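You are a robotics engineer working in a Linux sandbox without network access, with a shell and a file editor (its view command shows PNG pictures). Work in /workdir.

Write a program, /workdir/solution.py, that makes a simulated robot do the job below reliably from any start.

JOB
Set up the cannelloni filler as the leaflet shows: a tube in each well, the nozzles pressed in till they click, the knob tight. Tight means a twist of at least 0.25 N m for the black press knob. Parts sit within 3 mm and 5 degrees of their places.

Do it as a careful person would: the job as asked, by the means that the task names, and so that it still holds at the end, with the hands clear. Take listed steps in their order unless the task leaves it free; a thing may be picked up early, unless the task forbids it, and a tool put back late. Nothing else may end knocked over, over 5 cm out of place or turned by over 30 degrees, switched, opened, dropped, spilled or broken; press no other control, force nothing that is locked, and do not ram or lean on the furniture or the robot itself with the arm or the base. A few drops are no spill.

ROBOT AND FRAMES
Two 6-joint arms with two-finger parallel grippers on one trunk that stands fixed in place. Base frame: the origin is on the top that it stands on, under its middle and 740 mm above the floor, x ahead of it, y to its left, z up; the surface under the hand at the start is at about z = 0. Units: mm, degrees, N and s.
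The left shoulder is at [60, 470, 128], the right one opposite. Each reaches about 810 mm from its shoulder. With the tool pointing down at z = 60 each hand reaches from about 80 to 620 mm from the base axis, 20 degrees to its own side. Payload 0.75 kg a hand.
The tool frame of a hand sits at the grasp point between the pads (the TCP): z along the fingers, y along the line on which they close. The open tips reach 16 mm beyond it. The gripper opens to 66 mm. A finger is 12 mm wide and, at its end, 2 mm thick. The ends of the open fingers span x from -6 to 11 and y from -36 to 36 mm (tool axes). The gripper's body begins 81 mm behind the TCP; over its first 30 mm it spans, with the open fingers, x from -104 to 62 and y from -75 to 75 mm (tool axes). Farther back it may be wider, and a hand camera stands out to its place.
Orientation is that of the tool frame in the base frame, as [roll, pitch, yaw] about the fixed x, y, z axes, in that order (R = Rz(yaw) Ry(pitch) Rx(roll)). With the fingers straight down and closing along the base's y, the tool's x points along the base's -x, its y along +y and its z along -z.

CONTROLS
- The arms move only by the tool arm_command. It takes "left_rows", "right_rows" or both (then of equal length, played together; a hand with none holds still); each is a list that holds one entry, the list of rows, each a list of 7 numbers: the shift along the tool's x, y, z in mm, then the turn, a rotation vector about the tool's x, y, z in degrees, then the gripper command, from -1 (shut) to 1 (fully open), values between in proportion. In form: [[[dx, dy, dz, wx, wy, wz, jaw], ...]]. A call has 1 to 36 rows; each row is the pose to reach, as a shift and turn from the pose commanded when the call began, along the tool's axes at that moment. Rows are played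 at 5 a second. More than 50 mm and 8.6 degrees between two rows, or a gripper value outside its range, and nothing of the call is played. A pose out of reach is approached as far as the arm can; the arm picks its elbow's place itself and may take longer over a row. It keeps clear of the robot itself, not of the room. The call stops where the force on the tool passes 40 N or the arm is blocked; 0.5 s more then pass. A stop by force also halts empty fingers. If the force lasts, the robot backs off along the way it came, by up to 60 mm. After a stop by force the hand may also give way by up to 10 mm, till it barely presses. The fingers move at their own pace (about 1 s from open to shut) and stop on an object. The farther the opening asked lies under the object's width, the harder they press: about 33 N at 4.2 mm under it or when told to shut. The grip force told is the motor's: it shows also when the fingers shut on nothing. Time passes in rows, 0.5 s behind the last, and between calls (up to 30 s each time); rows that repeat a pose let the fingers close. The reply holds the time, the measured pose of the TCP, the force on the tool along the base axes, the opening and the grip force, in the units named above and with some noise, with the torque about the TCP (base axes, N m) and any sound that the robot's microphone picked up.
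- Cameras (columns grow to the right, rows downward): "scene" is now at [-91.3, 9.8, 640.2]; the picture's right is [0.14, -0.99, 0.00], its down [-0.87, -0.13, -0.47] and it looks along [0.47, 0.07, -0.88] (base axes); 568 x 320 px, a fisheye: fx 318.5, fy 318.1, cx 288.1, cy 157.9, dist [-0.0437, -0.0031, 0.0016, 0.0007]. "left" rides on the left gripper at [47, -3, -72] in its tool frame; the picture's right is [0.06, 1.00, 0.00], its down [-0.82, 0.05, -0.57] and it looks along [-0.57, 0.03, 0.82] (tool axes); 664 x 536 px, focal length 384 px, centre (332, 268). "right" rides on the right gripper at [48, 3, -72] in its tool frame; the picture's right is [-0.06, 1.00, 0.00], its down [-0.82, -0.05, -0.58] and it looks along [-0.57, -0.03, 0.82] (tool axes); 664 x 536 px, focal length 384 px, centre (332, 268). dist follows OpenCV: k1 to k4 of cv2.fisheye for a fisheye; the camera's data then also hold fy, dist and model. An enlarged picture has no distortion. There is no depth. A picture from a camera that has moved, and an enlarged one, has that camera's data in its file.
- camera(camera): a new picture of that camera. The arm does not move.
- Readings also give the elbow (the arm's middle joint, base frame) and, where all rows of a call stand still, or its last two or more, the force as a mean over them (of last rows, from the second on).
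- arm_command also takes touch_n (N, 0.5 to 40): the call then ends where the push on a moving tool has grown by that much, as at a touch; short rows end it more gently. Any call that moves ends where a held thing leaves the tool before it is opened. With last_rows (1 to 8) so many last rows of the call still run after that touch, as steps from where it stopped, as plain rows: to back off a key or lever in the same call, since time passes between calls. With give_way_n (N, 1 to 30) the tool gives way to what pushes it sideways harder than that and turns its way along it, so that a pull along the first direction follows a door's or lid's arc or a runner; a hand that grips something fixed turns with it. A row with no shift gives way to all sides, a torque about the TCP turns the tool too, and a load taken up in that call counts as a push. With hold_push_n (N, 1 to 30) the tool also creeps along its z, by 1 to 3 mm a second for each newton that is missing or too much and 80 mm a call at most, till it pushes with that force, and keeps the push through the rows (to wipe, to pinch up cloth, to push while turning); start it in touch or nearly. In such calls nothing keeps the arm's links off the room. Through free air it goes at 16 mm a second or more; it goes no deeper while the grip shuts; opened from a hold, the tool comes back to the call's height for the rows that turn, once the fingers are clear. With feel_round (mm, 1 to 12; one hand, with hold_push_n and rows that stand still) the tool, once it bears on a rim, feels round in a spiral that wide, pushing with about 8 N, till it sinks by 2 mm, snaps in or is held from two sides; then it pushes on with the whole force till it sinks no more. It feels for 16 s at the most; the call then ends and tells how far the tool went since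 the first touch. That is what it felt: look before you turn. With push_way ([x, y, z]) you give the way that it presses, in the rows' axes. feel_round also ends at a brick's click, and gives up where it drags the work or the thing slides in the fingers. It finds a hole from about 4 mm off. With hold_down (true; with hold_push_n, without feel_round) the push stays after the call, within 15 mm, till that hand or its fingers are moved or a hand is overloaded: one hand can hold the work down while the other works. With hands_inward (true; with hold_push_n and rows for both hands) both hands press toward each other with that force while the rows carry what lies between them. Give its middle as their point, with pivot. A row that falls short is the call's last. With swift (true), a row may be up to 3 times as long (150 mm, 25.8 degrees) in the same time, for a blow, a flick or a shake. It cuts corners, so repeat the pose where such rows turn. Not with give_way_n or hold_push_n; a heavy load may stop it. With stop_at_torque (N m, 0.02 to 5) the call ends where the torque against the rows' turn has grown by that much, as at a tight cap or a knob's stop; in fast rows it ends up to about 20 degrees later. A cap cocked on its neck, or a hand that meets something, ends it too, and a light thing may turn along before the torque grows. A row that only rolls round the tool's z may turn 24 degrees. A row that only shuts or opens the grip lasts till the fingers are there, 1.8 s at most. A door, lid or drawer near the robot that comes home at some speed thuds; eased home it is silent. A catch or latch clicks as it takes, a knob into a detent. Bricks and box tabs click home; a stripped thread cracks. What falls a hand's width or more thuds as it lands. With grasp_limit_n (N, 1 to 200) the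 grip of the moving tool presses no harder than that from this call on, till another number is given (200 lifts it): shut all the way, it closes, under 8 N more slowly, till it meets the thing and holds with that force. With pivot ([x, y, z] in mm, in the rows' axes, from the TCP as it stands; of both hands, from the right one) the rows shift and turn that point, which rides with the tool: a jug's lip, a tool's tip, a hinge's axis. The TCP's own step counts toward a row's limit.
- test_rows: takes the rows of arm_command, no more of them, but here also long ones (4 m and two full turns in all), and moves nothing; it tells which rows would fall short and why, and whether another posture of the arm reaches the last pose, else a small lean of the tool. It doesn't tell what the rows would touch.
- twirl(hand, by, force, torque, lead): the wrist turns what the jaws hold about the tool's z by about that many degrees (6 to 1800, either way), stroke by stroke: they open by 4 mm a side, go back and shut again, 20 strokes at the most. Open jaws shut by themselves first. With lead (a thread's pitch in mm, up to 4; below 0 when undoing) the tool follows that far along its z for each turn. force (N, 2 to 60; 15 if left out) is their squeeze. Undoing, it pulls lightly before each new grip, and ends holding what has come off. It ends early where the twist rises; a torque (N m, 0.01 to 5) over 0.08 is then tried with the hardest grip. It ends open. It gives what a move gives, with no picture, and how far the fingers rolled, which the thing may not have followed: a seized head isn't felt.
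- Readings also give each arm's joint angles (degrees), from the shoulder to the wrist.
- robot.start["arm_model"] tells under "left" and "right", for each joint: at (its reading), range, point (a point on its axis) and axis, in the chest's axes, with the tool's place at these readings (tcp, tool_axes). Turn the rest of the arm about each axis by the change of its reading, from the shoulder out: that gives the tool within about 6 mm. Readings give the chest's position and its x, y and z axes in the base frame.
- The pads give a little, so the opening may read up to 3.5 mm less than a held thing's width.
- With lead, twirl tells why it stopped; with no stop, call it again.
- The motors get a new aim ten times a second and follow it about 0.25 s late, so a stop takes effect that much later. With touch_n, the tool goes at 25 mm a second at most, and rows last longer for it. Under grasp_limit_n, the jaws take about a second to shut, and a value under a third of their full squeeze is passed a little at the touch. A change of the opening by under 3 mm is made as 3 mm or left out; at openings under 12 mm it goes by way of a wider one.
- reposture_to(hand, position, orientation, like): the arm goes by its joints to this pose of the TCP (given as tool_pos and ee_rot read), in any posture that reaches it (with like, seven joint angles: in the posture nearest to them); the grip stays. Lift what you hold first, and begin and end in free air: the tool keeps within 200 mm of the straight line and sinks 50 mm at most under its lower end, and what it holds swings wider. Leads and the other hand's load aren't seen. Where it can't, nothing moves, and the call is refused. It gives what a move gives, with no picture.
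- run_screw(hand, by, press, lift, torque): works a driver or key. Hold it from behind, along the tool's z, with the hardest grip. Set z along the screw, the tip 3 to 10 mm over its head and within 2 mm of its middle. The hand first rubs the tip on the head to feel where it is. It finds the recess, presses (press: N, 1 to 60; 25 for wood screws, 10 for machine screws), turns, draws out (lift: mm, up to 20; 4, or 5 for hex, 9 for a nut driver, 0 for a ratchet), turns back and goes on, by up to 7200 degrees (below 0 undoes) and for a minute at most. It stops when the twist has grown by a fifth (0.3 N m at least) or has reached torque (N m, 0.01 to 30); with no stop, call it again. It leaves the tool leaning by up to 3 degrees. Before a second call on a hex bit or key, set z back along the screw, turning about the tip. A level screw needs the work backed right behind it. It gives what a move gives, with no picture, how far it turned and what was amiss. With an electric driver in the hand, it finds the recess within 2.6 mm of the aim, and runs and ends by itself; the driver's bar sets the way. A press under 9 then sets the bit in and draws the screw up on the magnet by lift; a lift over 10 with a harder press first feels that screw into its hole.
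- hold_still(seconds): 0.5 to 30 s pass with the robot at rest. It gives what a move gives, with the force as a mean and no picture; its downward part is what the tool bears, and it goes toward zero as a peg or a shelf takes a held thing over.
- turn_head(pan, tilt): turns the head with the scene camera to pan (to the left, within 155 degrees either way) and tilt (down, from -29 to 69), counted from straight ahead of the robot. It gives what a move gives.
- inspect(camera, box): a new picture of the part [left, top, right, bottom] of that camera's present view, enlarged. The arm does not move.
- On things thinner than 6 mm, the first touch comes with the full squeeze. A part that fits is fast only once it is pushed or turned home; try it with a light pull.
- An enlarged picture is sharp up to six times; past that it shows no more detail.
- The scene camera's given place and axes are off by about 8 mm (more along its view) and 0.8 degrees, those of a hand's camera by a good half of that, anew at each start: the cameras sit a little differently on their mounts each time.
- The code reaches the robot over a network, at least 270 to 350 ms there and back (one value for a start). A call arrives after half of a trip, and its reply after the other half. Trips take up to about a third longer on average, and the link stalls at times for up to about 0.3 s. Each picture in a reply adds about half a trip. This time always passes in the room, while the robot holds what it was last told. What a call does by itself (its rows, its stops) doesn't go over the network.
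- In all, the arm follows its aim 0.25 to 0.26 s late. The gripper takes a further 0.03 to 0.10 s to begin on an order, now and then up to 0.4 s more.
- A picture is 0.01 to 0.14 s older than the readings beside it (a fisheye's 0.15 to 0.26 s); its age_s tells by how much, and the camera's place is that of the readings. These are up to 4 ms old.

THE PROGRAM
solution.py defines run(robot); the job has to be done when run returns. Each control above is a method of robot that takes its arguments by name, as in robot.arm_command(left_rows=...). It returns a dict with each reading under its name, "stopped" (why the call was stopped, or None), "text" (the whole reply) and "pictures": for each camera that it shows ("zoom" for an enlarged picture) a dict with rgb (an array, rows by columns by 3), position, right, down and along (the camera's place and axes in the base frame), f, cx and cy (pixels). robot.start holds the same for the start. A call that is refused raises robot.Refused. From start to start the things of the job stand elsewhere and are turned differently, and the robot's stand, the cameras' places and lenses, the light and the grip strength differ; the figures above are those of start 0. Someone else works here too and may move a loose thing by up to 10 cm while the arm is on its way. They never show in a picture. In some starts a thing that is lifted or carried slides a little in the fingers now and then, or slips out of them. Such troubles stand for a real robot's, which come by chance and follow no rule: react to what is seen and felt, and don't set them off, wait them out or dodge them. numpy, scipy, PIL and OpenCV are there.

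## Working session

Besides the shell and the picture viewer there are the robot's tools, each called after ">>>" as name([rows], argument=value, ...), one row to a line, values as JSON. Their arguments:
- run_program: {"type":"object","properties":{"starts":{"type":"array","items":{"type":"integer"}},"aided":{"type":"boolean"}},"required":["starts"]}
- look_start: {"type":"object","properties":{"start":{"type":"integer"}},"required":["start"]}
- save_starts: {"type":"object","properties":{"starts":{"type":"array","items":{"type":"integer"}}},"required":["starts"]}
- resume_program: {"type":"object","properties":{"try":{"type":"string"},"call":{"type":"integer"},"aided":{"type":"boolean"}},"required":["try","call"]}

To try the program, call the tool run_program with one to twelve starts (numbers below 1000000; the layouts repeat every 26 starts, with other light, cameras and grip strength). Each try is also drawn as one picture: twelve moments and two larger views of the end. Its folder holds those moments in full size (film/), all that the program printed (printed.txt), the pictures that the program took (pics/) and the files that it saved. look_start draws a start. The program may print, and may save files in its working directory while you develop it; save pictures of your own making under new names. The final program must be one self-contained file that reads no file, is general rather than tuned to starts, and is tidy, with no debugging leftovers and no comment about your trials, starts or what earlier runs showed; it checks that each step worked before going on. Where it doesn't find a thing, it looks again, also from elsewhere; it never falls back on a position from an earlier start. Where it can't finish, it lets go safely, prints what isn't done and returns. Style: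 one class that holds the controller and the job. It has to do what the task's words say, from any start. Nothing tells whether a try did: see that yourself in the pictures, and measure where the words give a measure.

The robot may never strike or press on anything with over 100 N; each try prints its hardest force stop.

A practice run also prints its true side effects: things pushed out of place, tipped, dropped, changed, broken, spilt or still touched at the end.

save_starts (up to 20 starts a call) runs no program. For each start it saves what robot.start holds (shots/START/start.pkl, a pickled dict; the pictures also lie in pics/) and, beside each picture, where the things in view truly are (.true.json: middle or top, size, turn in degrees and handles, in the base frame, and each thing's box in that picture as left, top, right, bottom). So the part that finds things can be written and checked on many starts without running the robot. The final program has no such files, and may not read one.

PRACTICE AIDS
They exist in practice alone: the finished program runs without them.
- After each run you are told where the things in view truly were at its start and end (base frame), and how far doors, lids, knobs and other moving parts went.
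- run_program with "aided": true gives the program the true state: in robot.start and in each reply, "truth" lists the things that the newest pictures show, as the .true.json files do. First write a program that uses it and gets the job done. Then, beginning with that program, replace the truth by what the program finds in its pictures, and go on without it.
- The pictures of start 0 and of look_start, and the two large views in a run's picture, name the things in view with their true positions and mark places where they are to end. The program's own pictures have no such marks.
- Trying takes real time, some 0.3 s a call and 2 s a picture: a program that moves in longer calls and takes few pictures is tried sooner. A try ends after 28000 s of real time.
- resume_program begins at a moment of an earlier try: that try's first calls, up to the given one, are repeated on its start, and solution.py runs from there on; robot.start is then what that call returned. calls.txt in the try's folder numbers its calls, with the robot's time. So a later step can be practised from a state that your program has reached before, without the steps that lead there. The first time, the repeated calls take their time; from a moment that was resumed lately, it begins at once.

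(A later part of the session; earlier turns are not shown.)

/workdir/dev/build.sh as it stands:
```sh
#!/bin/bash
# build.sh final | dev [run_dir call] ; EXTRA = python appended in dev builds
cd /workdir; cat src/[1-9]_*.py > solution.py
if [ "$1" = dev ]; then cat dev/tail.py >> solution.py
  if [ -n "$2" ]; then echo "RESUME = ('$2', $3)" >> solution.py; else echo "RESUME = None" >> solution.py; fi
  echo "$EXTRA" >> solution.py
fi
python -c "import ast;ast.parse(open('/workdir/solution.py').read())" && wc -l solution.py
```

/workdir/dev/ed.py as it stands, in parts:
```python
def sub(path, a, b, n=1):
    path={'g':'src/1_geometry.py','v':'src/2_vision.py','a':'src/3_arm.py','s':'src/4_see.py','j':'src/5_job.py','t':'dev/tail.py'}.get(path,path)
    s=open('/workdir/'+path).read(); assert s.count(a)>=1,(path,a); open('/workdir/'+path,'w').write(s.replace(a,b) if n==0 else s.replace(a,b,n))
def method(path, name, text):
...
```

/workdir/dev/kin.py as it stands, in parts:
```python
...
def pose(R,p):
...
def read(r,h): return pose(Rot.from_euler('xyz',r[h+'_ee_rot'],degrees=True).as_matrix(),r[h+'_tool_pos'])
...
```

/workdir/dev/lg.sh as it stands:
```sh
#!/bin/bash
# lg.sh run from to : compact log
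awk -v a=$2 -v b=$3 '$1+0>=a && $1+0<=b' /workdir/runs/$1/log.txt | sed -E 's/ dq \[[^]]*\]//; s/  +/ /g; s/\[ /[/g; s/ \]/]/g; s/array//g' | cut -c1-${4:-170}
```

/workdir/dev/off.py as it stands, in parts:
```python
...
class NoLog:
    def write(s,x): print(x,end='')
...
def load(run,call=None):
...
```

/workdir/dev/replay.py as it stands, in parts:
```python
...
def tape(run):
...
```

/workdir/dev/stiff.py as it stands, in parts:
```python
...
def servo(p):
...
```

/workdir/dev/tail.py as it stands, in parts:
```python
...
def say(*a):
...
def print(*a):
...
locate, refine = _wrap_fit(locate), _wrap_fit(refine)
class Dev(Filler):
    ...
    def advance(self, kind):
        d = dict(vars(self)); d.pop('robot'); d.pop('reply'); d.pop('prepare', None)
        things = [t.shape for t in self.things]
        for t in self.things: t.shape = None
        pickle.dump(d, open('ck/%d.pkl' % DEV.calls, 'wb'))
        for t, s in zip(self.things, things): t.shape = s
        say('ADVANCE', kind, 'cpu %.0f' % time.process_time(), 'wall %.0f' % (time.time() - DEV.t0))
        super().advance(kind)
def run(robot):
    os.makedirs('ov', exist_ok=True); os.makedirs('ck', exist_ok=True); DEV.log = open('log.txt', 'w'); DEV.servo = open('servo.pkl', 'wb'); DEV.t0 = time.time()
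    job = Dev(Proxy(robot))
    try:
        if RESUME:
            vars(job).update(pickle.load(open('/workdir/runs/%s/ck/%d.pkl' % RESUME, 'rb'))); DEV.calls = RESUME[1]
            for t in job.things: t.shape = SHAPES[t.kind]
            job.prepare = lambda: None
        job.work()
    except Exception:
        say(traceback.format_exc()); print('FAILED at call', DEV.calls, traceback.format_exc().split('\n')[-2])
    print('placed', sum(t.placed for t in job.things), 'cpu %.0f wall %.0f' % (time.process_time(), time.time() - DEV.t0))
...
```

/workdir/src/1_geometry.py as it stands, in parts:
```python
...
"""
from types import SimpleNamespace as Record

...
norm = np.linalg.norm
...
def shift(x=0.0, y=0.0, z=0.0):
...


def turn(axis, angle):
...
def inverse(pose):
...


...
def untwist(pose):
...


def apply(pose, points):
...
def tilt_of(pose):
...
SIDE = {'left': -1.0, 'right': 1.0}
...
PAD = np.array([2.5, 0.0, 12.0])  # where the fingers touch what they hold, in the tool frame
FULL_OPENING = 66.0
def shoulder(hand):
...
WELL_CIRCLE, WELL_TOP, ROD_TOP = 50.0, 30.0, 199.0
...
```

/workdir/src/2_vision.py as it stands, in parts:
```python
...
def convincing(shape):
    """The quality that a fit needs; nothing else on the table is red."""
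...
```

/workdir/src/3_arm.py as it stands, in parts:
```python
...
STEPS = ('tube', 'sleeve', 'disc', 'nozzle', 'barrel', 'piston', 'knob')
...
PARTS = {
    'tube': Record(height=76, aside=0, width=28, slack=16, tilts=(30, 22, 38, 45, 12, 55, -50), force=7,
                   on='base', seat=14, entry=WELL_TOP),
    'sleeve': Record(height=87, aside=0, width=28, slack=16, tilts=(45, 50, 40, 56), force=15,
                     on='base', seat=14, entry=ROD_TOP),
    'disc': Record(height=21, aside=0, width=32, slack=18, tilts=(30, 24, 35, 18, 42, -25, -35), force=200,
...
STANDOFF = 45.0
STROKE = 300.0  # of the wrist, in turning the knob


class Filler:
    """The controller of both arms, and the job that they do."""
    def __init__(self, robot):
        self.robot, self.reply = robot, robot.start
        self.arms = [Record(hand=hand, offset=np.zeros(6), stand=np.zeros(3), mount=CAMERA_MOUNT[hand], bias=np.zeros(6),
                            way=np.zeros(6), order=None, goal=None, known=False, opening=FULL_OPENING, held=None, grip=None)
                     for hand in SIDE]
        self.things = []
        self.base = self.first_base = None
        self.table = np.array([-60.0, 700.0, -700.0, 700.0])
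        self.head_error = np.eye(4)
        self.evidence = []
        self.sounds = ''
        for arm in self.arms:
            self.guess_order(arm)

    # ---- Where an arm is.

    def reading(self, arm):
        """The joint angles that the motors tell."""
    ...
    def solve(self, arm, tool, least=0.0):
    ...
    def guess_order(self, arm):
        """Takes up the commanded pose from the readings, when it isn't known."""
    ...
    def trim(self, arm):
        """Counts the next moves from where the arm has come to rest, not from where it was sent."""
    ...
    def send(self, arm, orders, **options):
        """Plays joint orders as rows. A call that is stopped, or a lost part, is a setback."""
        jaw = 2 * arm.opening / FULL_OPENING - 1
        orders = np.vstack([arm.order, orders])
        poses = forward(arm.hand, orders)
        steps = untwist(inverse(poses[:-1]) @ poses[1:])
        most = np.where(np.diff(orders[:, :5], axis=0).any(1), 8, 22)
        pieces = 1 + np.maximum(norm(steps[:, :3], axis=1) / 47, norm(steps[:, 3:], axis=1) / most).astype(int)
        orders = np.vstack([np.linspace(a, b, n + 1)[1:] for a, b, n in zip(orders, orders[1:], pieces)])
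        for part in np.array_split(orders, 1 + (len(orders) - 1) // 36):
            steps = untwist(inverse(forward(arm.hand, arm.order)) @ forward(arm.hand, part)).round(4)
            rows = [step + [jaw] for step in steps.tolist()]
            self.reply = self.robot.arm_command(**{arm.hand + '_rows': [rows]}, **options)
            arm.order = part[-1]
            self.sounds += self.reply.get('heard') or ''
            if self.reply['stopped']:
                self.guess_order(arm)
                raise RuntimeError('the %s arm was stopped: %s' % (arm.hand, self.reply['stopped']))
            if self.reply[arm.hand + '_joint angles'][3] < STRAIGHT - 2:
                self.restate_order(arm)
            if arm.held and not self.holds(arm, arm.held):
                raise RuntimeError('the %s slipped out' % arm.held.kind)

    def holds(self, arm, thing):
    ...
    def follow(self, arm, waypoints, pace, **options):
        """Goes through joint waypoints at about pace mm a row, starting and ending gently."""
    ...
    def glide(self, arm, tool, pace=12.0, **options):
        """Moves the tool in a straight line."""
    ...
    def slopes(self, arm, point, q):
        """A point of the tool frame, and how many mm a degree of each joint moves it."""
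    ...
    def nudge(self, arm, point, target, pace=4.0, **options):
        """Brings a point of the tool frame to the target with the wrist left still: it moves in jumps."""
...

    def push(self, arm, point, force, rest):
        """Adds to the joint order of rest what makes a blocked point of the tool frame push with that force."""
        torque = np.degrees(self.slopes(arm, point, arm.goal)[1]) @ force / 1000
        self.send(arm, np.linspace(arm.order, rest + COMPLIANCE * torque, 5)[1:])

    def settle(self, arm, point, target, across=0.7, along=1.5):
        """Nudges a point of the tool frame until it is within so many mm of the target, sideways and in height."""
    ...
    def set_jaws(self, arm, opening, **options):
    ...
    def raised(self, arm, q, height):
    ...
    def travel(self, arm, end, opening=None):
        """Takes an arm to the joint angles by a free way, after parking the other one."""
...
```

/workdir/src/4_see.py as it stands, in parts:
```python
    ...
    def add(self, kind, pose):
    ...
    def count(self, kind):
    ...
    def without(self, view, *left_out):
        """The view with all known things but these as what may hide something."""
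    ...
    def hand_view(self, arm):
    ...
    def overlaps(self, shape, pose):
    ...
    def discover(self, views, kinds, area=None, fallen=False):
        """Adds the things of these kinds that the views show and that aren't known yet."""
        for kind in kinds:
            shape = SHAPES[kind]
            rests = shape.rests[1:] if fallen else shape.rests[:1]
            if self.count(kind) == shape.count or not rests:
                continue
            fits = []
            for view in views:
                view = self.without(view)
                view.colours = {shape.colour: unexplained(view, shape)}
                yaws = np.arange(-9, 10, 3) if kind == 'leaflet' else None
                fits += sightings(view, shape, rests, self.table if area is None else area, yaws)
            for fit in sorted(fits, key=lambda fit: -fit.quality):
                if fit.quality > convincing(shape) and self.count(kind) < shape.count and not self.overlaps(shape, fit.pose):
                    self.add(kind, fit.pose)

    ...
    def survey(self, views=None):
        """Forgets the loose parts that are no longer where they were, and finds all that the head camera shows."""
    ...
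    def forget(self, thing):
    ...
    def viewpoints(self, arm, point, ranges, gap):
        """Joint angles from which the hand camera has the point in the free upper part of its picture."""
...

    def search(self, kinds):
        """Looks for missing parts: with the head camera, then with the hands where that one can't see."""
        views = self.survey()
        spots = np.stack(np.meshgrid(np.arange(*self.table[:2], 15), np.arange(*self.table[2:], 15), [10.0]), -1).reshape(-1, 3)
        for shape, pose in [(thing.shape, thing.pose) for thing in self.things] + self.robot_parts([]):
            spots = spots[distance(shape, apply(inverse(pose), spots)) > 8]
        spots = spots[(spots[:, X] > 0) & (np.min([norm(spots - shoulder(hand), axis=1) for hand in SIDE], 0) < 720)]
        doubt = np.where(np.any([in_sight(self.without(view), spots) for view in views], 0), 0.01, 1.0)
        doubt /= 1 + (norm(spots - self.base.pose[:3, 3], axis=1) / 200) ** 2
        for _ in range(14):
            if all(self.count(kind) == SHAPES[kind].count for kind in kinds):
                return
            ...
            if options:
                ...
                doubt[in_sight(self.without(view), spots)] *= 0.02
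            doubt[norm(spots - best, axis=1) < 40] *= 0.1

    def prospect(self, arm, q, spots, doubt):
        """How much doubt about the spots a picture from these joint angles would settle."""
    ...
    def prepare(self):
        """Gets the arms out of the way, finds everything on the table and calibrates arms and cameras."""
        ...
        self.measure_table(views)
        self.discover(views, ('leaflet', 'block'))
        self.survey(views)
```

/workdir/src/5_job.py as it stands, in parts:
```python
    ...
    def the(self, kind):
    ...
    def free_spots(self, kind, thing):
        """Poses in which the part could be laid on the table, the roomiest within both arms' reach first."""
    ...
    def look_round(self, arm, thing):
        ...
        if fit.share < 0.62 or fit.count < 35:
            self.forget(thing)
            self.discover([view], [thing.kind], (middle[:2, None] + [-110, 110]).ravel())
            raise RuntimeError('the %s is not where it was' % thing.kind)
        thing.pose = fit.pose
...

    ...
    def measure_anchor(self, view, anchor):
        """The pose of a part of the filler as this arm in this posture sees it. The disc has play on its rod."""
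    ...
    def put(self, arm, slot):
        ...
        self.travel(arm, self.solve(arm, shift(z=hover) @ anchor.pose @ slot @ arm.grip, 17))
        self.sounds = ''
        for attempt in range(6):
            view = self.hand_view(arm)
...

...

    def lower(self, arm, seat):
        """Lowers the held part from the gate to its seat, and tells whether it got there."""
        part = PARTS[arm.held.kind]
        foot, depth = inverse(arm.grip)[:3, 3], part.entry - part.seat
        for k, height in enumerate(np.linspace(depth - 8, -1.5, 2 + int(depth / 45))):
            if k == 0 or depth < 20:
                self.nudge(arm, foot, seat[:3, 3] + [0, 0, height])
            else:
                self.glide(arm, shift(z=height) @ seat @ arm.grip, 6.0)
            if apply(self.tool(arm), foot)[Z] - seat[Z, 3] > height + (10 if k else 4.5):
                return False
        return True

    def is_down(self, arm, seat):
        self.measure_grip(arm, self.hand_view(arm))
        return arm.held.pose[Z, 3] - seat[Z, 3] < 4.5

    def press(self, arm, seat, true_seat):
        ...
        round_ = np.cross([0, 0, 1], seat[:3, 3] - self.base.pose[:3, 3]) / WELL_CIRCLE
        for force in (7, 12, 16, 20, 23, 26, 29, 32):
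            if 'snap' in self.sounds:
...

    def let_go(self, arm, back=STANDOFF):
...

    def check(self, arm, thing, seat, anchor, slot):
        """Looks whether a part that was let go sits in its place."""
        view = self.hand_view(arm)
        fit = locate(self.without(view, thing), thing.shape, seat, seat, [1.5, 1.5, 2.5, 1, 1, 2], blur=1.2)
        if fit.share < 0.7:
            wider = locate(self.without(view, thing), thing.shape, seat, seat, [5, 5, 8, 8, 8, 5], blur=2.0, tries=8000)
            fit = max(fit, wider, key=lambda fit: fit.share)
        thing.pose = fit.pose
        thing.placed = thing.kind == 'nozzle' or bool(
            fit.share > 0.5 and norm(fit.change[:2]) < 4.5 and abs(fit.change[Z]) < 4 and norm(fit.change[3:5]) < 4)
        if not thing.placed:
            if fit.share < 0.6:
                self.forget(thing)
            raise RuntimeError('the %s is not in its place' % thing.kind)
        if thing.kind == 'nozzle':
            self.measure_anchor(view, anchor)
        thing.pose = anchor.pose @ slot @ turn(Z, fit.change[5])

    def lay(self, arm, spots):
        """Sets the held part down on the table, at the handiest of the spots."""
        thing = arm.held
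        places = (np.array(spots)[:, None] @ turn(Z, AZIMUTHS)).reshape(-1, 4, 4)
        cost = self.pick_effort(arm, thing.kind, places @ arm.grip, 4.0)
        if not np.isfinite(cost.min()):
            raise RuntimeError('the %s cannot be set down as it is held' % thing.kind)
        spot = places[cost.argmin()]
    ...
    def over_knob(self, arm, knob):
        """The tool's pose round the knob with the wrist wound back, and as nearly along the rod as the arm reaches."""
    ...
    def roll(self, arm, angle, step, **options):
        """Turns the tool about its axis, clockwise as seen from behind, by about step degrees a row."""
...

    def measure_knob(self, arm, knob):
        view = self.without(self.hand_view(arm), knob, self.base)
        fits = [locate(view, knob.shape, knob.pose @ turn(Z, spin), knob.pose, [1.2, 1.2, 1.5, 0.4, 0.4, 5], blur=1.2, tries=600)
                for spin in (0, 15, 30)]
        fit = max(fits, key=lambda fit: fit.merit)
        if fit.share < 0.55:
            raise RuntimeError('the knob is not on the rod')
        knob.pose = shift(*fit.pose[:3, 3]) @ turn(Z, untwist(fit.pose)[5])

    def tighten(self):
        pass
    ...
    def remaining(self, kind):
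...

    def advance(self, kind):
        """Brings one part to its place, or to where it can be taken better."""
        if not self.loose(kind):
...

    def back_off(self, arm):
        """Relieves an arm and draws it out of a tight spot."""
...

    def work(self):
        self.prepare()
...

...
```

```bash
cd /workdir && python - <<'E'
import sys; sys.path.insert(0,'dev')
from ed import *
sub('g',"from types import SimpleNamespace as Record","from collections import Counter\nfrom types import SimpleNamespace as Record")
sub('a',"""                self.guess_order(arm)
                raise RuntimeError('the %s arm was stopped""","""                self.guess_order(arm)
                if 'torque grew' in self.reply['stopped']:
                    return
                raise RuntimeError('the %s arm was stopped""")
sub('a','''"""Plays joint orders as rows. A call that is stopped, or a lost part, is a setback."""''','''"""Plays joint orders as rows. A stop that wasn't asked for, or a lost part, is a setback."""''')
sub('a',"""        self.sounds = ''
""","""        self.mirages = []
        self.sounds = ''
        self.ready = self.tight = False
""")
sub('a',"STROKE = 300.0  # of the wrist, in turning the knob","""STROKE = 300.0  # of the wrist, in turning the knob
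KNOB_DOWN = 180.0  # the height of the knob's foot on the piston
KNOB_TWIST = 0.48  # N m as read, which leaves 0.25 N m well exceeded after the wrist's friction""")
sub('a',"""    def push(self, arm, point, force, rest):""",'''    def wiggle(self, arm, point, radius=4.5):
        """Takes a point of the tool frame round a level spiral, out to the radius and in again."""
        angles = np.radians(np.arange(0, 721, 30))
        radii = radius * np.minimum(np.minimum(angles, angles[::-1]) / np.pi, 1)
        path = np.tile(arm.goal, (len(angles), 1))
        path[:, :3] += radii[:, None] * np.c_[np.cos(angles), np.sin(angles)] @ inverse(self.slopes(arm, point, arm.goal)[1][:3])[:2]
        path[:, 2] = path[:, 2].clip(16 + arm.offset[2])
        self.follow(arm, path, 2.5)

    def push(self, arm, point, force, rest):''')
method('j','lower','''
    def lower(self, arm, seat):
        """Lowers the held part from the gate to its seat, and tells whether it got there."""
        kind, part = arm.held.kind, PARTS[arm.held.kind]
        foot, depth = inverse(arm.grip)[:3, 3], part.entry - part.seat
        for k, height in enumerate(np.linspace(depth - 8, -1.5, 2 + int(depth / 45))):
            if k == 0 or depth < 20:
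                self.nudge(arm, foot, seat[:3, 3] + [0, 0, height])
            else:
                self.glide(arm, shift(z=height) @ seat @ arm.grip, 6.0)
            limit = seat[Z, 3] + height + (10 if k else 4.5)
            if kind == 'barrel' and k == 0 or part.entry == ROD_TOP and apply(self.tool(arm), foot)[Z] > limit:
                self.wiggle(arm, foot)
            if apply(self.tool(arm), foot)[Z] > limit:
                return False
        return True
''')
sub('j',"for force in (7, 12, 16, 20, 23, 26, 29, 32):","for force in (7, 12, 16, 20, 23, 26, 28, 29):")
method('j','check','''
    def check(self, arm, thing, seat, anchor, slot):
        """Looks whether a part that was let go sits in its place. The barrel has to be seen whole for that."""
        limits = [4.5, 4, 4]
        if thing.kind == 'barrel':
            options = self.viewpoints(arm, apply(seat, thing.shape.middle), (190, 220, 250), 20)
            self.travel(arm, options[norm(options - arm.goal, axis=1).argmin()], FULL_OPENING)
        view = self.hand_view(arm)
        if thing.kind == 'barrel':
            seat, limits = self.measure_anchor(view, anchor) @ slot, [3, 2.2, 1.8]
        fit = locate(self.without(view, thing), thing.shape, seat, seat, [1.5, 1.5, 2.5, 1, 1, 2], blur=1.2)
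        if fit.share < 0.7:
            wider = locate(self.without(view, thing), thing.shape, seat, seat, [5, 5, 8, 8, 8, 5], blur=2.0, tries=8000)
            fit = max(fit, wider, key=lambda fit: fit.share)
        errors = np.array([norm(fit.change[:2]), abs(fit.change[Z]), norm(fit.change[3:5])])
        thing.pose = fit.pose
        thing.placed = thing.kind == 'nozzle' or bool(fit.share > 0.5 and (errors < limits).all())
        if not thing.placed:
            if fit.share < 0.6:
                self.forget(thing)
            raise RuntimeError('the %s is not in its place' % thing.kind)
        if thing.kind == 'nozzle':
            self.measure_anchor(view, anchor)
        thing.pose = anchor.pose @ slot @ turn(Z, fit.change[5])
''')
method('j','measure_knob','''
    def measure_knob(self, arm, knob):
        view = self.without(self.hand_view(arm), knob, self.base)
        fits = [locate(view, knob.shape, knob.pose @ turn(Z, spin), knob.pose, [1.2, 1.2, 1.5, 0.4, 0.4, 5], blur=1.2, tries=600)
                for spin in (0, 15, 30)]
        fit = max(fits, key=lambda fit: fit.merit)
        if fit.share < 0.45:
            raise RuntimeError('the knob is not to be seen on the rod')
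        knob.pose = shift(*fit.pose[:3, 3]) @ turn(Z, untwist(fit.pose)[5])
''')
method('j','tighten','''
    def stroke(self, arm):
        """Turns the gripped knob through the wrist's range, at last in small steps. Tells whether it came tight."""
        free = 0
        for _ in range(60):
            room = STROKE / 2 - SIDE[arm.hand] * self.reading(arm)[5]
            if room < 4:
                break
            if free < 0:
                self.roll(arm, 4, 2)
            else:
                self.roll(arm, min(room, STROKE / 2), 7, stop_at_torque=0.14)
            torque = self.reply[arm.hand + '_wrist_torque'][Z]
            if self.reply['stopped'] or torque > 0.18:
                if free >= 0:
                    self.set_jaws(arm, 0.0, grasp_limit_n=200)
                elif torque > KNOB_TWIST:
                    return True
                free = -4
            free += 1
        return False

    def tighten(self):
        """Runs the knob down the rod, stroke by stroke, till it is tight on the piston."""
        knob, part, axis = self.the('knob'), PARTS['knob'], PAD * [0, 0, 1]
        arm = min(self.arms, key=lambda arm: norm(shoulder(arm.hand) - knob.pose[:3, 3]))
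        self.travel(arm, self.solve(arm, self.over_knob(arm, knob) @ shift(x=-30, z=-15)), part.width + part.slack)
        for _ in range(14):
            self.measure_knob(arm, knob)
            tool = self.over_knob(arm, knob)
            self.trim(arm)
            self.glide(arm, tool, 8.0)
            self.settle(arm, axis, apply(tool, axis), 1.2, 2.0)
            self.set_jaws(arm, 0.0, grasp_limit_n=12)
            if not self.holds(arm, knob):
                raise RuntimeError('the fingers missed the knob')
            self.trim(arm)
            self.nudge(arm, axis, apply(self.tool(arm), axis) - [0, 0, 1.5])
            tight = self.stroke(arm)
            self.set_jaws(arm, part.width + part.slack)
            if tight:
                break
            for _ in range(2):
                self.roll(arm, -STROKE / 2, 20)
        self.trim(arm)
        self.measure_knob(arm, knob)
        self.glide(arm, self.raised_tool(arm), 10.0)
        self.tight = tight and knob.pose[Z, 3] < KNOB_DOWN + 3
        if not self.tight:
            raise RuntimeError('the knob does not come down tight')
''')
sub('j',"self.glide(arm, self.raised_tool(arm), 10.0)","self.follow(arm, self.raised(arm, arm.goal, 35), 10.0)")
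s=open('src/5_job.py').read()
a=s.index("    def work(self):")
s=s[:a]+'''    def to_do(self):
        """The steps that aren't done yet, in their order."""
        return ['preparing'] * (not self.ready) + [kind for kind in STEPS if self.remaining(kind)] + ['tightening'] * (not self.tight)

    def attempt(self, action, *arguments):
        """Tells whether an action went through without a setback."""
        try:
            action(*arguments)
        except (RuntimeError, self.robot.Refused) as setback:
            print('Setback: %s.' % setback)
            return False
        return True

    def take(self, step):
        if step == 'preparing':
            self.prepare()
        elif step == 'tightening':
            self.tighten()
        else:
            self.advance(step)

    def finish(self):
        """Leaves both hands open, empty and clear of the work."""
        for arm in self.arms:
            if arm.held and not self.attempt(self.empty_hand, arm):
                self.attempt(self.set_down, arm)
            for _ in range(2):
                if self.attempt(self.park, arm):
                    break
                self.attempt(self.back_off, arm)

    def work(self):
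        tries, setbacks, upset = Counter(), Counter(), False
        while self.to_do():
            step = self.to_do()[0]
            if setbacks[step] > 9 or tries[step] > 40:
                break
            upset = not ((not upset or self.attempt(self.recover)) and self.attempt(self.take, step))
            tries[step] += 1
            setbacks[step] += upset
        self.finish()
        left = ['%d %s' % (self.remaining(step), step) if step in STEPS else step for step in self.to_do()]
        print('Not done: %s.' % ', '.join(left) if left else 'The filler is set up.')


def run(robot):
    Filler(robot).work()
'''
open('src/5_job.py','w').write(s)
method('j','recover','''
    def empty_hand(self, arm):
        self.back_off(arm)
        if arm.held:
            self.lay(arm, self.free_spots(arm.held.kind, arm.held))

    def set_down(self, arm):
        """Lowers the held part onto whatever lies under it, and lets go."""
        for _ in range(30):
            target = shift(z=-10) @ self.tool(arm, arm.goal)
            self.glide(arm, target, 4.0)
            if self.tool(arm)[Z, 3] > target[Z, 3] + 6:
                break
        self.let_go(arm)

    def recover(self):
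        """Empties the hands after a setback and looks over the table again."""
        for arm in self.arms:
            self.empty_hand(arm)
        if self.ready:
            self.survey()
''')
sub('j',"""            self.forget(thing)
            self.discover([view], [thing.kind], (middle""","""            self.forget(thing)
            self.mirages.append((thing.kind, middle))
            self.discover([view], [thing.kind], (middle""")
sub('s',"""                if fit.quality > convincing(shape) and self.count(kind) < shape.count and not self.overlaps(shape, fit.pose):
                    self.add(kind, fit.pose)""","""                middle = apply(fit.pose, shape.middle)
                mirage = len(views) > 1 and any(kind == what and norm(middle - where) < 10 for what, where in self.mirages)
                if fit.quality > convincing(shape) and self.count(kind) < shape.count and not (mirage or self.overlaps(shape, fit.pose)):
                    self.add(kind, fit.pose)""")
sub('s',"""            doubt[norm(spots - best, axis=1) < 40] *= 0.1
""","""            doubt[norm(spots - best, axis=1) < 40] *= 0.1
        self.mirages = []
""")
sub('s',"""        self.discover(views, ('leaflet', 'block'))
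        self.survey(views)""","""        self.discover(views, ('leaflet', 'block'))
        self.search(STEPS, views)
        self.ready = True""")
sub('s',"def search(self, kinds):","def search(self, kinds, views=None):")
sub('s',"        views = self.survey()\n","        views = self.survey(views)\n")
# dev tail
sub('t',"            job.prepare = lambda: None\n","            job.ready = True\n")
sub('t',"""    def advance(self, kind):
        d =""","""    def roll(self, arm, angle, step, **o):
        super().roll(arm, angle, step, **o); say('   >> roll %.0f' % angle, 'q3 %.1f q6 %.1f' % tuple(self.reading(arm)[[2, 5]]), 'tilt %.1f' % (180 - tilt_of(self.tool(arm))), 'T', self.reply[arm.hand + '_wrist_torque'][2])
    def take(self, kind):
        d =""")
sub('t',"        super().advance(kind)","        super().take(kind)")
E
grep -n "mirages\|def search" src/*.py; EXTRA="SKIP = ('tube',)" bash dev/build.sh dev 015_start0 294
```

```text
src/3_arm.py:54:        self.mirages = []
src/4_see.py:64:                mirage = len(views) > 1 and any(kind == what and norm(middle - where) < 10 for what, where in self.mirages)
src/4_see.py:114:    def search(self, kinds, views=None):
src/4_see.py:136:        self.mirages = []
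src/5_job.py:138:            self.mirages.append((thing.kind, middle))
1647 solution.py
```

>>> resume_program(try="015_start0", call=294, aided=true)

```text
start 0: the program ran to its end; ended at 1000 s after 148 calls; force stops 0; side effects: none; picture: runs/020_start0/film.png
truly, at the start (base frame, mm): cannelloni tube middle [188.0, 134.0, 45.0], turned 156.0 degrees; cannelloni tube middle [390.0, 163.0, 45.0], turned -98.0 degrees; cannelloni tube middle [125.0, 296.0, 45.0], turned -52.0 degrees; cannelloni tube middle [295.0, 418.0, 45.0], turned -144.0 degrees; cannelloni tube middle [296.0, 527.0, 45.0], turned 85.0 degrees; cannelloni tube middle [188.0, 242.0, 45.0], turned 108.0 degrees; black spacer sleeve middle [163.0, -34.0, 48.0], turned 61.0 degrees; white nozzle disc middle [412.0, 295.0, 15.0], turned -95.0 degrees; clear barrel middle [286.0, -401.0, 28.0], turned 29.0 degrees; blue piston middle [435.0, -215.0, 20.0], turned -89.0 degrees; red nozzle middle [108.0, -78.0, 10.0], turned 87.0 degrees; red nozzle middle [486.0, -81.0, 10.0], turned -120.0 degrees; red nozzle middle [483.0, -431.0, 10.0], turned 107.0 degrees; red nozzle middle [554.0, -361.0, 10.0], turned -42.0 degrees; red nozzle middle [303.0, -271.0, 10.0], turned -156.0 degrees; red nozzle middle [181.0, -185.0, 10.0], turned -56.0 degrees
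truly, at the end (base frame, mm): cannelloni tube middle [188.0, 134.0, 45.0], turned 156.0 degrees; cannelloni tube middle [390.0, 163.0, 45.0], turned -98.0 degrees; cannelloni tube middle [125.0, 296.0, 45.0], turned -52.0 degrees; cannelloni tube middle [295.0, 418.0, 45.0], turned -144.0 degrees; cannelloni tube middle [296.0, 527.0, 45.0], turned 85.0 degrees; cannelloni tube middle [188.0, 242.0, 45.0], turned 108.0 degrees; white nozzle disc middle [324.0, 10.0, 125.0], turned -91.0 degrees; clear barrel middle [323.0, 11.0, 145.0], turned -89.0 degrees; blue piston middle [325.0, 11.0, 160.0], turned -39.0 degrees; red nozzle middle [281.0, -14.0, 111.0], turned -139.0 degrees; black press knob middle [325.0, 10.0, 189.0], turned -111.0 degrees; nozzle block middle [265.0, -190.0, 17.0], turned -90.0 degrees
[374] Setback: the fingers missed the knob.
[442] The filler is set up.
[442] placed 11 cpu 9 wall 715
```

```bash
cd /workdir; bash dev/lg.sh 020_start0 294 345 150 | grep -v "stroke/roll\|tighten/roll"; echo ...;  bash dev/lg.sh 020_start0 362 392 150 | grep -v "stroke/roll\|tighten/roll"; echo ...; bash dev/lg.sh 020_start0 424 445 150 | grep -v "stroke/roll\|tighten/roll"
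```

```text
294 ADVANCE knob cpu 1 wall 0
294 PLAN knob 0.1s ('right', ([419. , -358.4, -1.2]), 'tilt 18', 'cost 7.5', 'slot', ([0., 0., 47.]))
296 travel/cross r 48 pad [424.3 -369.8 55.2] err [1.1 1.4 1.5] F [1.2 -0.3 3.4] w 56.4 0.0
297 fit refit knob share 0.95 n 84 [0.2 3. -2. -0. -0. 2.]
298 pick/glide r 4 pad [421.5 -363.7 32.4] err [-0.1 -0.9 -1.3] F [1.3 -0.4 2.5] w 56.4 0.1
299 pick/glide r 6 pad [419.3 -354.7 9.4] err [0.1 0.6 0.6] F [2.1 -0.9 3.] w 56.4 0.1
300 pick/set_jaws r 3 pad [419.2 -354.8 8.4] err [-0. -0. -1.] F [2.2 -0.7 5.1] w 39.8 32.5
301 lift/glide r 6 pad [417.7 -355.5 32.2] err [-1.6 -0.8 -2.2] F [0.5 -0.3 -5.3] w 39.8 32.4
302 fit measure_grip knob share 0.73 n 69 [-0.1 0. 0.2 0.6 0.9 -1.8]
302 fit measure_grip knob share 0.86 n 83 [0.1 0. -0. 0.2 2.3 -2.5]
304 travel/cross r 48 pad [318.7 11.3 223.] err [-1. 1.7 -1.5] F [6.8 13.3 3.8] w 38.4 28.0
305 fit measure_grip knob share 0.38 n 35 [-0.4 -0. -0. 0.3 -0.1 -0.8]
305 fit measure_grip knob share 0.80 n 74 [-1.2 -0.2 0.2 1.7 -0.7 -5.9]
305 fit measure_anchor piston share 1.00 n 62 [0.4 -0.5 -0.6 -0. 0. -0.]
306 put/glide r 6 pad [321.7 9.9 215.9] err [0.4 -0.2 0.4] F [2.5 3.3 2.7] w 38.4 28.1
307 lower/nudge r 6 pad [321.6 9.6 203.4] err [0.1 -0.8 0.9] F [-0.2 2.5 3.5] w 38.4 28.1
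308 lower/nudge r 4 pad [322. 9.4 198.6] err [0.5 -1.1 1.7] F [-3.3 -8.9 0.8] w 37.9 26.8
309 fit measure_grip knob share 0.88 n 81 [-0.5 -0. 0.3 0.8 0.4 -1.1]
310 let_go/set_jaws r 3 pad [322.1 9.6 197.8] err [0.6 -0.9 0.9] F [0.6 -0.2 2.1] w 49.0 0.1
311 let_go/glide r 7 pad [311.9 5.1 240.1] err [0.7 -1. -0.4] F [-4.8 -11.4 -6.4] w 49.0 0.1
312 fit check knob share 0.82 n 81 [1.4 -0. 0.1 1.4 -0.4 1.7]
312 ADVANCE tightening cpu 2 wall 58
313 park/cross r 33 pad [375.3 -423.3 285.9] err [0.2 0.8 -0.8] F [6.9 1.7 2.5] w 49.0 0.1
314 travel/cross l 16 pad [318.2 36.6 215.8] err [-1.2 -0.2 1.8] F [-6.1 8.7 -4.5] w 56.4 0.2
315 fit measure_knob knob share 0.84 n 83 [-0.6 0.2 -1.1 -0. -0.3 0.3]
315 fit measure_knob knob share 0.84 n 83 [-0.6 0.2 -1.1 -0. -0.3 -14.7]
315 fit measure_knob knob share 0.85 n 84 [-0.6 0.2 -1.1 -0. -0.3 15.2]
316 tighten/glide l 9 pad [320.5 8.4 197.1] err [1.4 1. -0.8] F [-5.8 9.6 -5.3] w 56.4 0.1
317 settle/nudge l 3 pad [319. 7.3 197.3] err [-0. -0.1 -0.2] F [-5.6 9.8 -4.1] w 56.4 0.0
318 tighten/set_jaws l 3 pad [319. 7.4 196.8] err [-0. 0. -0.5] F [-1.7 2.4 0.3] w 41.3 9.9
319 tighten/nudge l 3 pad [319. 7.3 196.1] err [0. -0.1 0.7] F [7.1 -10.1 12.7] w 41.5 10.4
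320 roll/roll l 22 pad [317. 13.3 192.] err [-0.7 1.3 -3.3] F [-3.5 6.3 0.6] w 39.1 10.3
320 >> roll 150 q3 29.9 q6 0.7 tilt 1.4 T 0.05
321 roll/roll l 22 pad [323.3 6.8 190.1] err [2.1 -1.8 -5.3] F [8.8 -14.9 9.3] w 38.4 9.6
321 >> roll 150 q3 30.5 q6 -149.0 tilt 0.5 T 0.06
322 tighten/set_jaws l 3 pad [323. 6.1 188.1] err [1.9 -2.5 -7.3] F [5.2 -7.9 3.8] w 56.4 0.0
323 roll/roll l 8 pad [317.1 12.6 190.1] err [-0.6 0.6 -5.3] F [1.7 -2.9 1.9] w 56.4 0.1
323 >> roll -150 q3 29.9 q6 -0.1 tilt 1.5 T 0.03
324 roll/roll l 8 pad [318.8 7.5 181.5] err [-0.2 0.1 -13.9] F [5.7 -13. 3.5] w 56.4 0.0
324 >> roll -150 q3 31.3 q6 149.7 tilt 2.1 T -0.06
325 fit measure_knob knob share 0.82 n 90 [-0.2 0.2 0.7 -0.6 -0.8 -8.9]
325 fit measure_knob knob share 0.82 n 90 [-0.3 0.2 0.7 -0.5 -0.8 -23.8]
325 fit measure_knob knob share 0.81 n 89 [-0.2 0.2 0.7 -0.6 -0.7 6.]
326 tighten/glide l 5 pad [317.7 8.3 217.2] err [-1.3 0.6 18.6] F [-1. 1.2 -3.1] w 56.4 0.0
327 settle/nudge l 7 pad [318. 7.5 193.5] err [-1. -0.2 -5.1] F [-3.3 4.9 -1.] w 56.4 0.1
328 settle/nudge l 4 pad [318.7 7.3 203.6] err [-0.3 -0.4 5.] F [-1.9 1.5 -1.3] w 56.4 0.0
329 settle/nudge l 4 pad [319.7 8.2 190.2] err [0.7 0.6 -8.4] F [-0.6 2. -0.5] w 56.4 0.0
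330 settle/nudge l 5 pad [319.3 8.1 207.3] err [0.2 0.4 8.7] F [-2. 2.5 -3.8] w 56.4 0.1
331 settle/nudge l 5 pad [319.2 7.7 192.] err [0.2 0. -6.7] F [-3.7 6.6 -1.8] w 56.4 0.0
332 settle/nudge l 4 pad [318.9 6.8 201.4] err [-0.3 -1. 2.7] F [8.4 -14.3 4.5] w 56.4 0.1
333 tighten/set_jaws l 3 pad [318.8 8.2 209.1] err [-0.3 0.4 10.5] F [5.2 -7.3 3.8] w 38.2 10.1
334 tighten/nudge l 3 pad [319. 8. 206.7] err [0.2 -0.2 -1.] F [-4.6 9. 4.6] w 38.2 10.2
335 roll/roll l 22 pad [318.4 9.9 204.] err [0.9 -2.9 -3.5] F [3.5 -6.6 5.7] w 38.2 9.8
335 >> roll 150 q3 28.6 q6 1.1 tilt 1.1 T 0.03
336 roll/roll l 22 pad [319.7 8.4 202.3] err [-1.3 -1. -5.3] F [-4.8 8.9 0.3] w 38.2 9.9
336 >> roll 150 q3 29.3 q6 -148.6 tilt 0.4 T 0.06
337 tighten/set_jaws l 3 pad [320.7 7.3 196.] err [-0.3 -2.1 -11.6] F [6.5 -11. 4.4] w 56.2 0.0
338 roll/roll l 8 pad [316.3 12.2 194.5] err [-1.2 -0.6 -13.1] F [-5.7 8.6 -4.6] w 56.2 0.1
338 >> roll -150 q3 29.0 q6 0.3 tilt 1.1 T 0.01
339 roll/roll l 8 pad [318. 6.9 192.3] err [-0.8 -1.3 -15.4] F [-3.5 6.2 -3.9] w 56.2 0.1
339 >> roll -150 q3 29.4 q6 150.3 tilt 1.1 T 0.04
340 fit measure_knob knob share 0.87 n 96 [-0.2 0.2 -3. 0.4 0.1 0.4]
340 fit measure_knob knob share 0.87 n 96 [-0.2 0.2 -3. 0.4 0.1 -14.5]
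340 fit measure_knob knob share 0.87 n 96 [-0.2 0.2 -3. 0.4 0. 15.4]
341 tighten/glide l 4 pad [321.1 7.9 201.] err [2.3 0. 5.3] F [7.1 -13.2 4.8] w 56.2 0.1
342 settle/nudge l 4 pad [319.4 7.7 192.] err [0.6 -0.2 -3.7] F [-4.3 9.2 -4.6] w 56.2 0.1
343 settle/nudge l 3 pad [319.3 7.7 196.6] err [0.4 -0.2 1.] F [3.9 -6. 0.1] w 56.2 0.0
344 tighten/set_jaws l 3 pad [318.8 8.2 200.3] err [-0.5 0.5 3.7] F [2.1 -2.8 0.2] w 41.0 10.1
345 tighten/nudge l 3 pad [318.9 8.1 200.1] err [0.1 -0.1 1.3] F [-4.2 8.6 0.8] w 41.0 10.0
...
362 roll/roll l 22 pad [319.2 9.4 186.4] err [-2. -1. -3.4] F [-6.5 10.7 -2.3] w 38.2 10.0
362 >> roll 150 q3 31.8 q6 -148.4 tilt 1.7 T 0.09
363 tighten/set_jaws l 3 pad [319.1 8.1 184.9] err [-2.1 -2.3 -4.9] F [3.8 -8. 4.1] w 56.2 0.1
364 roll/roll l 8 pad [315.9 12. 188.2] err [-1.8 -1.8 -1.8] F [2.7 -2.8 2.9] w 56.2 0.0
364 >> roll -150 q3 31.3 q6 0.7 tilt 1.4 T 0.0
365 roll/roll l 8 pad [317.3 7.3 182.3] err [-1.7 -1.8 -7.6] F [5. -8.9 3.8] w 56.2 0.1
365 >> roll -150 q3 32.1 q6 150.3 tilt 2.0 T 0.03
366 fit measure_knob knob share 0.80 n 88 [0.1 -0. 0.4 -1. 0.3 -13.4]
366 fit measure_knob knob share 0.82 n 90 [0.1 -0. 0.4 -1. 0.3 16.4]
366 fit measure_knob knob share 0.81 n 89 [0.1 -0. 0.4 -1. 0.3 1.5]
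367 tighten/glide l 4 pad [321.2 7.3 208.5] err [2.3 -0.8 11.9] F [0.6 -0.2 -1.6] w 56.2 0.0
368 settle/nudge l 6 pad [320.2 9.3 194.9] err [1.2 1.2 -1.8] F [1.9 -2.1 3.3] w 56.2 0.1
369 settle/nudge l 3 pad [320.3 6.5 196.2] err [1.3 -1.6 0.1] F [2.1 -4.7 4.] w 56.2 0.0
370 settle/nudge l 3 pad [317. 9.7 195.] err [-2. 1.6 -1.2] F [8.7 -14.5 4.5] w 56.2 0.0
371 settle/nudge l 3 pad [318.4 7.1 198.9] err [-0.6 -1. 2.3] F [-6.4 9.9 -4.8] w 56.2 0.0
372 settle/nudge l 3 pad [319.2 8.1 187.1] err [0.2 0. -9.5] F [5.1 -8.3 3.6] w 56.2 0.1
373 settle/nudge l 5 pad [319.3 8.9 204.9] err [0.1 0.7 8.2] F [2.8 -5.7 -0.2] w 56.2 0.1
374 tighten/set_jaws l 3 pad [319.3 9.2 209.] err [0.2 1. 12.3] F [0.9 -1.8 -1.5] w 0.0 2.5
374 SETBACK Setback: the fingers missed the knob.
374 RECOVER Setback: the fingers missed the knob.
375 back_off/glide l 10 pad [312.4 21. 250.9] err [-0.4 0.9 4.4] F [-0.2 -0.9 -2.8] w 0.0 2.4
376 park/cross l 22 pad [373.5 419.9 288.3] err [-0.1 -0.4 -0.9] F [7. -1.6 4.1] w 0.0 2.9
379 SURVEY bas[319 9 20] lea[534 -14 1] blo[260 -191 18] tub[117 295 45] tub[182 133 45] tub[384 163 45] tub[182 241 45] tub[289 528 45] tub[288 419 4
379 ADVANCE tightening cpu 6 wall 383
380 travel/cross l 16 pad [318.2 36.6 213.] err [-0.8 -1.5 1.4] F [-5.1 7. -3.] w 55.4 0.1
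381 fit measure_knob knob share 0.87 n 89 [-0.4 -0. -2.4 0.1 0.1 -0.2]
381 fit measure_knob knob share 0.87 n 89 [-0.4 -0. -2.4 0.1 0.1 -15.1]
381 fit measure_knob knob share 0.87 n 89 [-0.4 -0.1 -2.4 0.1 0.1 14.8]
382 tighten/glide l 8 pad [319.3 9.8 194.7] err [0.5 2. 0.5] F [-5.8 11.1 -5.1] w 55.4 0.1
383 settle/nudge l 3 pad [318.3 7.5 194.3] err [-0.5 -0.4 -0.4] F [-6.1 9.7 -5.1] w 55.4 0.0
384 tighten/set_jaws l 3 pad [318.8 6.9 193.2] err [0.6 -0.6 -1.1] F [-1.4 3.9 3.] w 41.3 9.8
385 tighten/nudge l 3 pad [318.9 6.9 193.1] err [0. 0.1 1.4] F [-3.4 8.4 0.8] w 41.3 10.0
386 roll/roll l 22 pad [317.6 11.3 192.1] err [0. -0.2 0.4] F [-3.9 7.1 -0.3] w 41.3 9.4
386 >> roll 150 q3 32.9 q6 0.8 tilt 0.1 T 0.09
387 roll/roll l 22 pad [321. 8.3 191.4] err [-0.1 0.2 -0.3] F [-3.3 6.4 -0.1] w 41.3 9.7
387 >> roll 150 q3 33.1 q6 -149.3 tilt 0.1 T 0.06
388 tighten/set_jaws l 3 pad [321. 7.1 190.] err [0. -1. -1.7] F [3.8 -7.3 4.5] w 56.2 0.1
389 roll/roll l 8 pad [316.5 12.8 189.2] err [-1.1 1.3 -2.6] F [-3.3 6.6 -2.] w 56.2 0.0
389 >> roll -150 q3 33.2 q6 -0.1 tilt 0.8 T -0.03
390 roll/roll l 8 pad [317.1 7.9 187.8] err [-1.8 1.1 -3.9] F [-5.8 9.6 -4.6] w 56.2 0.1
390 >> roll -150 q3 33.4 q6 150.0 tilt 1.0 T 0.05
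391 fit measure_knob knob share 0.90 n 99 [-0. 0.1 -1.4 0.2 -0.2 15.2]
391 fit measure_knob knob share 0.91 n 100 [-0. 0.1 -1.4 0.2 -0.1 0.2]
391 fit measure_knob knob share 0.90 n 99 [-0. 0.1 -1.4 0.2 -0.2 -14.7]
392 tighten/glide l 3 pad [319.7 6.8 192.6] err [1. -1. -0.2] F [2.3 -5.2 -0.9] w 56.2 0.1
...
424 tighten/set_jaws l 3 pad [318.5 10.8 179.6] err [-0.2 2.8 -11.4] F [-5.9 9.7 -3.] w 39.6 10.0
425 tighten/nudge l 3 pad [318.6 10.7 179.6] err [0.1 -0.1 1.5] F [3. -6.1 4.3] w 39.6 10.0
426 TEXT arm_command stopped in row 15 (left hand): the torque grew by the amount asked; the commanded pose is now the measured one stopped in row 15 
426 roll/roll l 22 pad [319.8 9.4 179.] err [0. 0. 0.] F [-5.4 6.9 -0.5] w 39.4 9.4
426 >> roll 150 q3 34.8 q6 54.5 tilt 0.8 T -0.09
427 stroke/set_jaws l 3 pad [319.8 9.4 178.9] err [0. -0. -0.] F [6. -9.5 9.9] w 38.6 32.5
428 roll/roll l 3 pad [319.7 9.4 179.] err [-0.1 -0.2 -0.] F [1.4 -1.2 -0.2] w 38.6 32.7
428 >> roll 4 q3 34.9 q6 52.6 tilt 0.8 T 0.18
429 roll/roll l 3 pad [319.8 9.2 178.4] err [-0.1 -0.5 -0.5] F [0.4 0. 0.3] w 38.4 30.4
429 >> roll 4 q3 35.6 q6 48.2 tilt 0.6 T 0.09
430 roll/roll l 3 pad [319.3 9.3 178.2] err [-0.6 -0.7 -0.8] F [4.8 -8.7 3.8] w 37.4 28.2
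430 >> roll 4 q3 35.1 q6 44.1 tilt 0.8 T 0.0
431 TEXT arm_command stopped in row 4 (left hand): the torque grew by the amount asked; the commanded pose is now the measured one stopped in row 4 (l
431 roll/roll l 22 pad [319. 9.6 177.3] err [0. 0. 0.] F [-5.3 9.6 -2.4] w 36.0 30.3
431 >> roll 150 q3 35.5 q6 31.0 tilt 0.7 T -0.23
432 stroke/set_jaws l 3 pad [319. 9.6 177.3] err [-0. -0. -0.] F [-4.8 8.6 -0.7] w 36.0 29.6
433 roll/roll l 3 pad [319. 9.5 177.3] err [-0.1 -0.2 0.] F [1.2 -2.8 0.4] w 36.0 30.2
433 >> roll 4 q3 35.3 q6 30.8 tilt 0.8 T 0.24
434 roll/roll l 3 pad [319. 9.5 177.2] err [-0.2 -0.3 -0.1] F [-5.9 8.9 -2.] w 35.8 30.4
434 >> roll 4 q3 35.3 q6 27.5 tilt 0.8 T 0.37
435 roll/roll l 3 pad [319.1 9.4 177.2] err [-0.2 -0.6 -0.1] F [-6.6 8.6 -2.8] w 35.8 29.7
435 >> roll 4 q3 35.4 q6 23.7 tilt 0.7 T 0.44
436 roll/roll l 3 pad [319.2 9.3 177.1] err [-0.2 -0.9 -0.2] F [0.8 -1.2 -0.9] w 35.8 30.5
436 >> roll 4 q3 35.3 q6 20.3 tilt 0.7 T 0.48
437 roll/roll l 3 pad [319.2 9.3 177.] err [-0.3 -1. -0.3] F [6.6 -11.5 9.3] w 35.8 30.0
437 >> roll 4 q3 35.5 q6 16.8 tilt 0.7 T 0.62
438 tighten/set_jaws l 3 pad [319.2 9.9 176.9] err [-0.4 -0.3 -0.4] F [-1.6 2. -0.8] w 55.7 0.2
439 fit measure_knob knob share 0.92 n 101 [-1.9 -0.5 -0.4 0.2 0.1 15.3]
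439 fit measure_knob knob share 0.92 n 101 [-1.9 -0.5 -0.4 0.2 0.1 0.3]
439 fit measure_knob knob share 0.93 n 102 [-1.9 -0.5 -0.4 0.2 0.2 -14.6]
440 take/tighten l 6 pad [310.7 24.7 197.8] err [-0.2 -0.1 -4.6] F [5.3 -8.9 1.] w 55.7 0.1
441 park/cross l 14 pad [360.7 422.4 288.7] err [-12.9 2.1 -0.5] F [7.1 -0.4 4.3] w 55.7 0.0
442 restate left [9.0, -6.1, 0.0, 82.8, -0.4, 102.9, 9.0]
```

```bash
cd /workdir && python - <<'E'
import sys,pickle; sys.path.insert(0,'dev')
from replay import tape
import numpy as np
np.set_printoptions(precision=2,suppress=True,linewidth=200)
S={}
f=open('runs/020_start0/servo.pkl','rb')
try:
    while True:
        d=pickle.load(f); S[d['call']]=d
except EOFError: pass
T=tape('020_start0'); next(T); t0=0
for n,nm,k,r in T:
    if 316<=n<=345 and n in S:
        d=S[n]; rows=k['left_rows'][0]
        print(n,d['who'][-1][:6],'dt %.1f'%(r['time']-t0),len(rows),'order',d['order'],'read-order',d['read']-d['order'],'last',np.array(rows[-1][:3]))
    if 'time' in r: t0=r['time']
E
```

```text
316 glide dt 3.7 9 order [ 60.19  41.17  29.23   0.75 107.24 150.25] read-order [-0.12 -0.11  1.63  0.02 -0.81 -0.25] last [25.86 -0.81 19.05]
317 nudge dt 1.5 3 order [ 60.38  41.17  29.15   0.75 107.24 150.25] read-order [-0.11  0.03  1.39  0.01 -0.64 -0.05] last [ 1.01  1.48 -0.36]
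318 set_ja dt 2.4 3 order [ 60.38  41.17  29.15   0.75 107.24 150.25] read-order [-0.07  0.27  1.04 -0.09 -0.36 -0.04] last [0. 0. 0.]
319 nudge dt 1.5 3 order [ 60.38  41.29  29.88   0.75 107.24 150.25] read-order [-0.05  0.22  0.34 -0.15 -0.38 -0.04] last [-1.16  0.6   4.8 ]
320 roll dt 7.1 22 order [ 60.38  41.29  29.88   0.75 107.24   0.25] read-order [-0.07  0.84  0.03 -0.12  0.41  0.45] last [0. 0. 0.]
321 roll dt 5.3 22 order [  60.38   41.29   29.88    0.75  107.24 -149.75] read-order [-0.11  0.7   0.65 -0.25 -1.1   0.75] last [-0.  0.  0.]
322 set_ja dt 2.1 3 order [  60.38   41.29   29.88    0.75  107.24 -149.75] read-order [-0.12  1.13  0.25 -0.09 -0.88  0.8 ] last [-0.  0.  0.]
323 roll dt 2.6 8 order [ 60.38  41.29  29.88   0.75 107.24   0.25] read-order [-0.08  1.05  0.02 -0.01  0.31 -0.33] last [-0.  0.  0.]
324 roll dt 2.5 8 order [ 60.38  41.29  29.88   0.75 107.24 150.25] read-order [-0.09  1.2   1.45 -0.03 -0.66 -0.56] last [-0.  0.  0.]
326 glide dt 2.9 5 order [ 60.02  38.41  28.19   1.32 107.47 150.56] read-order [ 0.18  1.83  0.13 -0.21  0.3   0.05] last [ -2.37   0.29 -35.41]
327 nudge dt 2.5 7 order [ 59.93  41.64  29.48   1.32 107.47 150.56] read-order [ 0.22  0.    1.01 -0.05 -0.54  0.07] last [-1.   -1.38 36.73]
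328 nudge dt 1.6 4 order [ 59.82  39.7   28.45   1.32 107.47 150.56] read-order [ 0.3   1.95  0.01 -0.12  0.42  0.06] last [ -1.01   0.05 -23.36]
329 nudge dt 1.8 4 order [ 59.78  41.65  29.43   1.32 107.47 150.56] read-order [ 0.21  0.14  1.45 -0.12 -0.76  0.07] last [-0.65 -0.75 23.16]
330 nudge dt 1.8 5 order [ 60.11  39.4   28.32   1.32 107.47 150.56] read-order [-0.1   1.64  0.52 -0.05  0.12  0.07] last [  0.69   3.83 -26.56]
331 nudge dt 1.9 5 order [ 60.15  41.72  29.35   1.32 107.47 150.56] read-order [-0.15 -0.02  1.34  0.04 -0.74  0.04] last [-0.15 -0.12 26.93]
332 nudge dt 1.7 4 order [ 60.15  39.57  28.4    1.32 107.47 150.56] read-order [-0.07  1.85  0.93  0.01 -0.26  0.14] last [ -0.91   1.15 -24.84]
333 set_ja dt 2.6 3 order [ 60.15  39.57  28.4    1.32 107.47 150.56] read-order [-0.08  1.09  0.76 -0.13 -0.11  0.11] last [-0.  0.  0.]
334 nudge dt 1.6 3 order [ 60.15  41.27  29.15   1.32 107.47 150.56] read-order [-0.12 -0.42  0.17 -0.05 -0.18  0.09] last [-0.12 -0.43 19.63]
335 roll dt 5.2 22 order [ 60.15  41.27  29.15   1.32 107.47   0.56] read-order [-0.1   0.26 -0.58  0.11 -0.3   0.52] last [ 0. -0.  0.]
336 roll dt 5.3 22 order [  60.15   41.27   29.15    1.32  107.47 -149.44] read-order [ 0.08  0.09  0.11 -0.07  0.02  0.85] last [0. 0. 0.]
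337 set_ja dt 2.0 3 order [  60.15   41.27   29.15    1.32  107.47 -149.44] read-order [ 0.03  0.93 -0.21 -0.06  0.08  0.62] last [0. 0. 0.]
338 roll dt 2.8 8 order [ 60.15  41.27  29.15   1.32 107.47   0.56] read-order [ 0.05  1.06 -0.11 -0.06  0.56 -0.27] last [0. 0. 0.]
339 roll dt 2.5 8 order [ 60.15  41.27  29.15   1.32 107.47 150.56] read-order [ 0.06  1.12  0.21 -0.11  0.18 -0.27] last [0. 0. 0.]
341 glide dt 2.7 4 order [ 59.88  37.85  31.89   0.68 104.96 149.87] read-order [ 0.07  2.45 -0.4   0.29  0.67  0.17] last [ -2.94  -3.19 -18.31]
342 nudge dt 1.6 4 order [ 60.34  39.65  32.54   0.68 104.96 149.87] read-order [-0.08  0.69  0.67 -0.06 -0.13  0.05] last [ 1.97  3.49 20.27]
343 nudge dt 1.5 3 order [ 60.38  37.68  32.54   0.68 104.96 149.87] read-order [-0.09  2.41  0.19 -0.12  0.1  -0.02] last [ -1.71   1.72 -18.43]
344 set_ja dt 2.7 3 order [ 60.38  37.68  32.54   0.68 104.96 149.87] read-order [-0.12  1.92  0.36  0.01  0.02 -0.01] last [-0. -0.  0.]
345 nudge dt 1.4 3 order [ 60.38  39.38  32.62   0.68 104.96 149.87] read-order [-0.09  0.17  0.42 -0.09 -0.11 -0.  ] last [ 1.06 -0.84 16.32]
```

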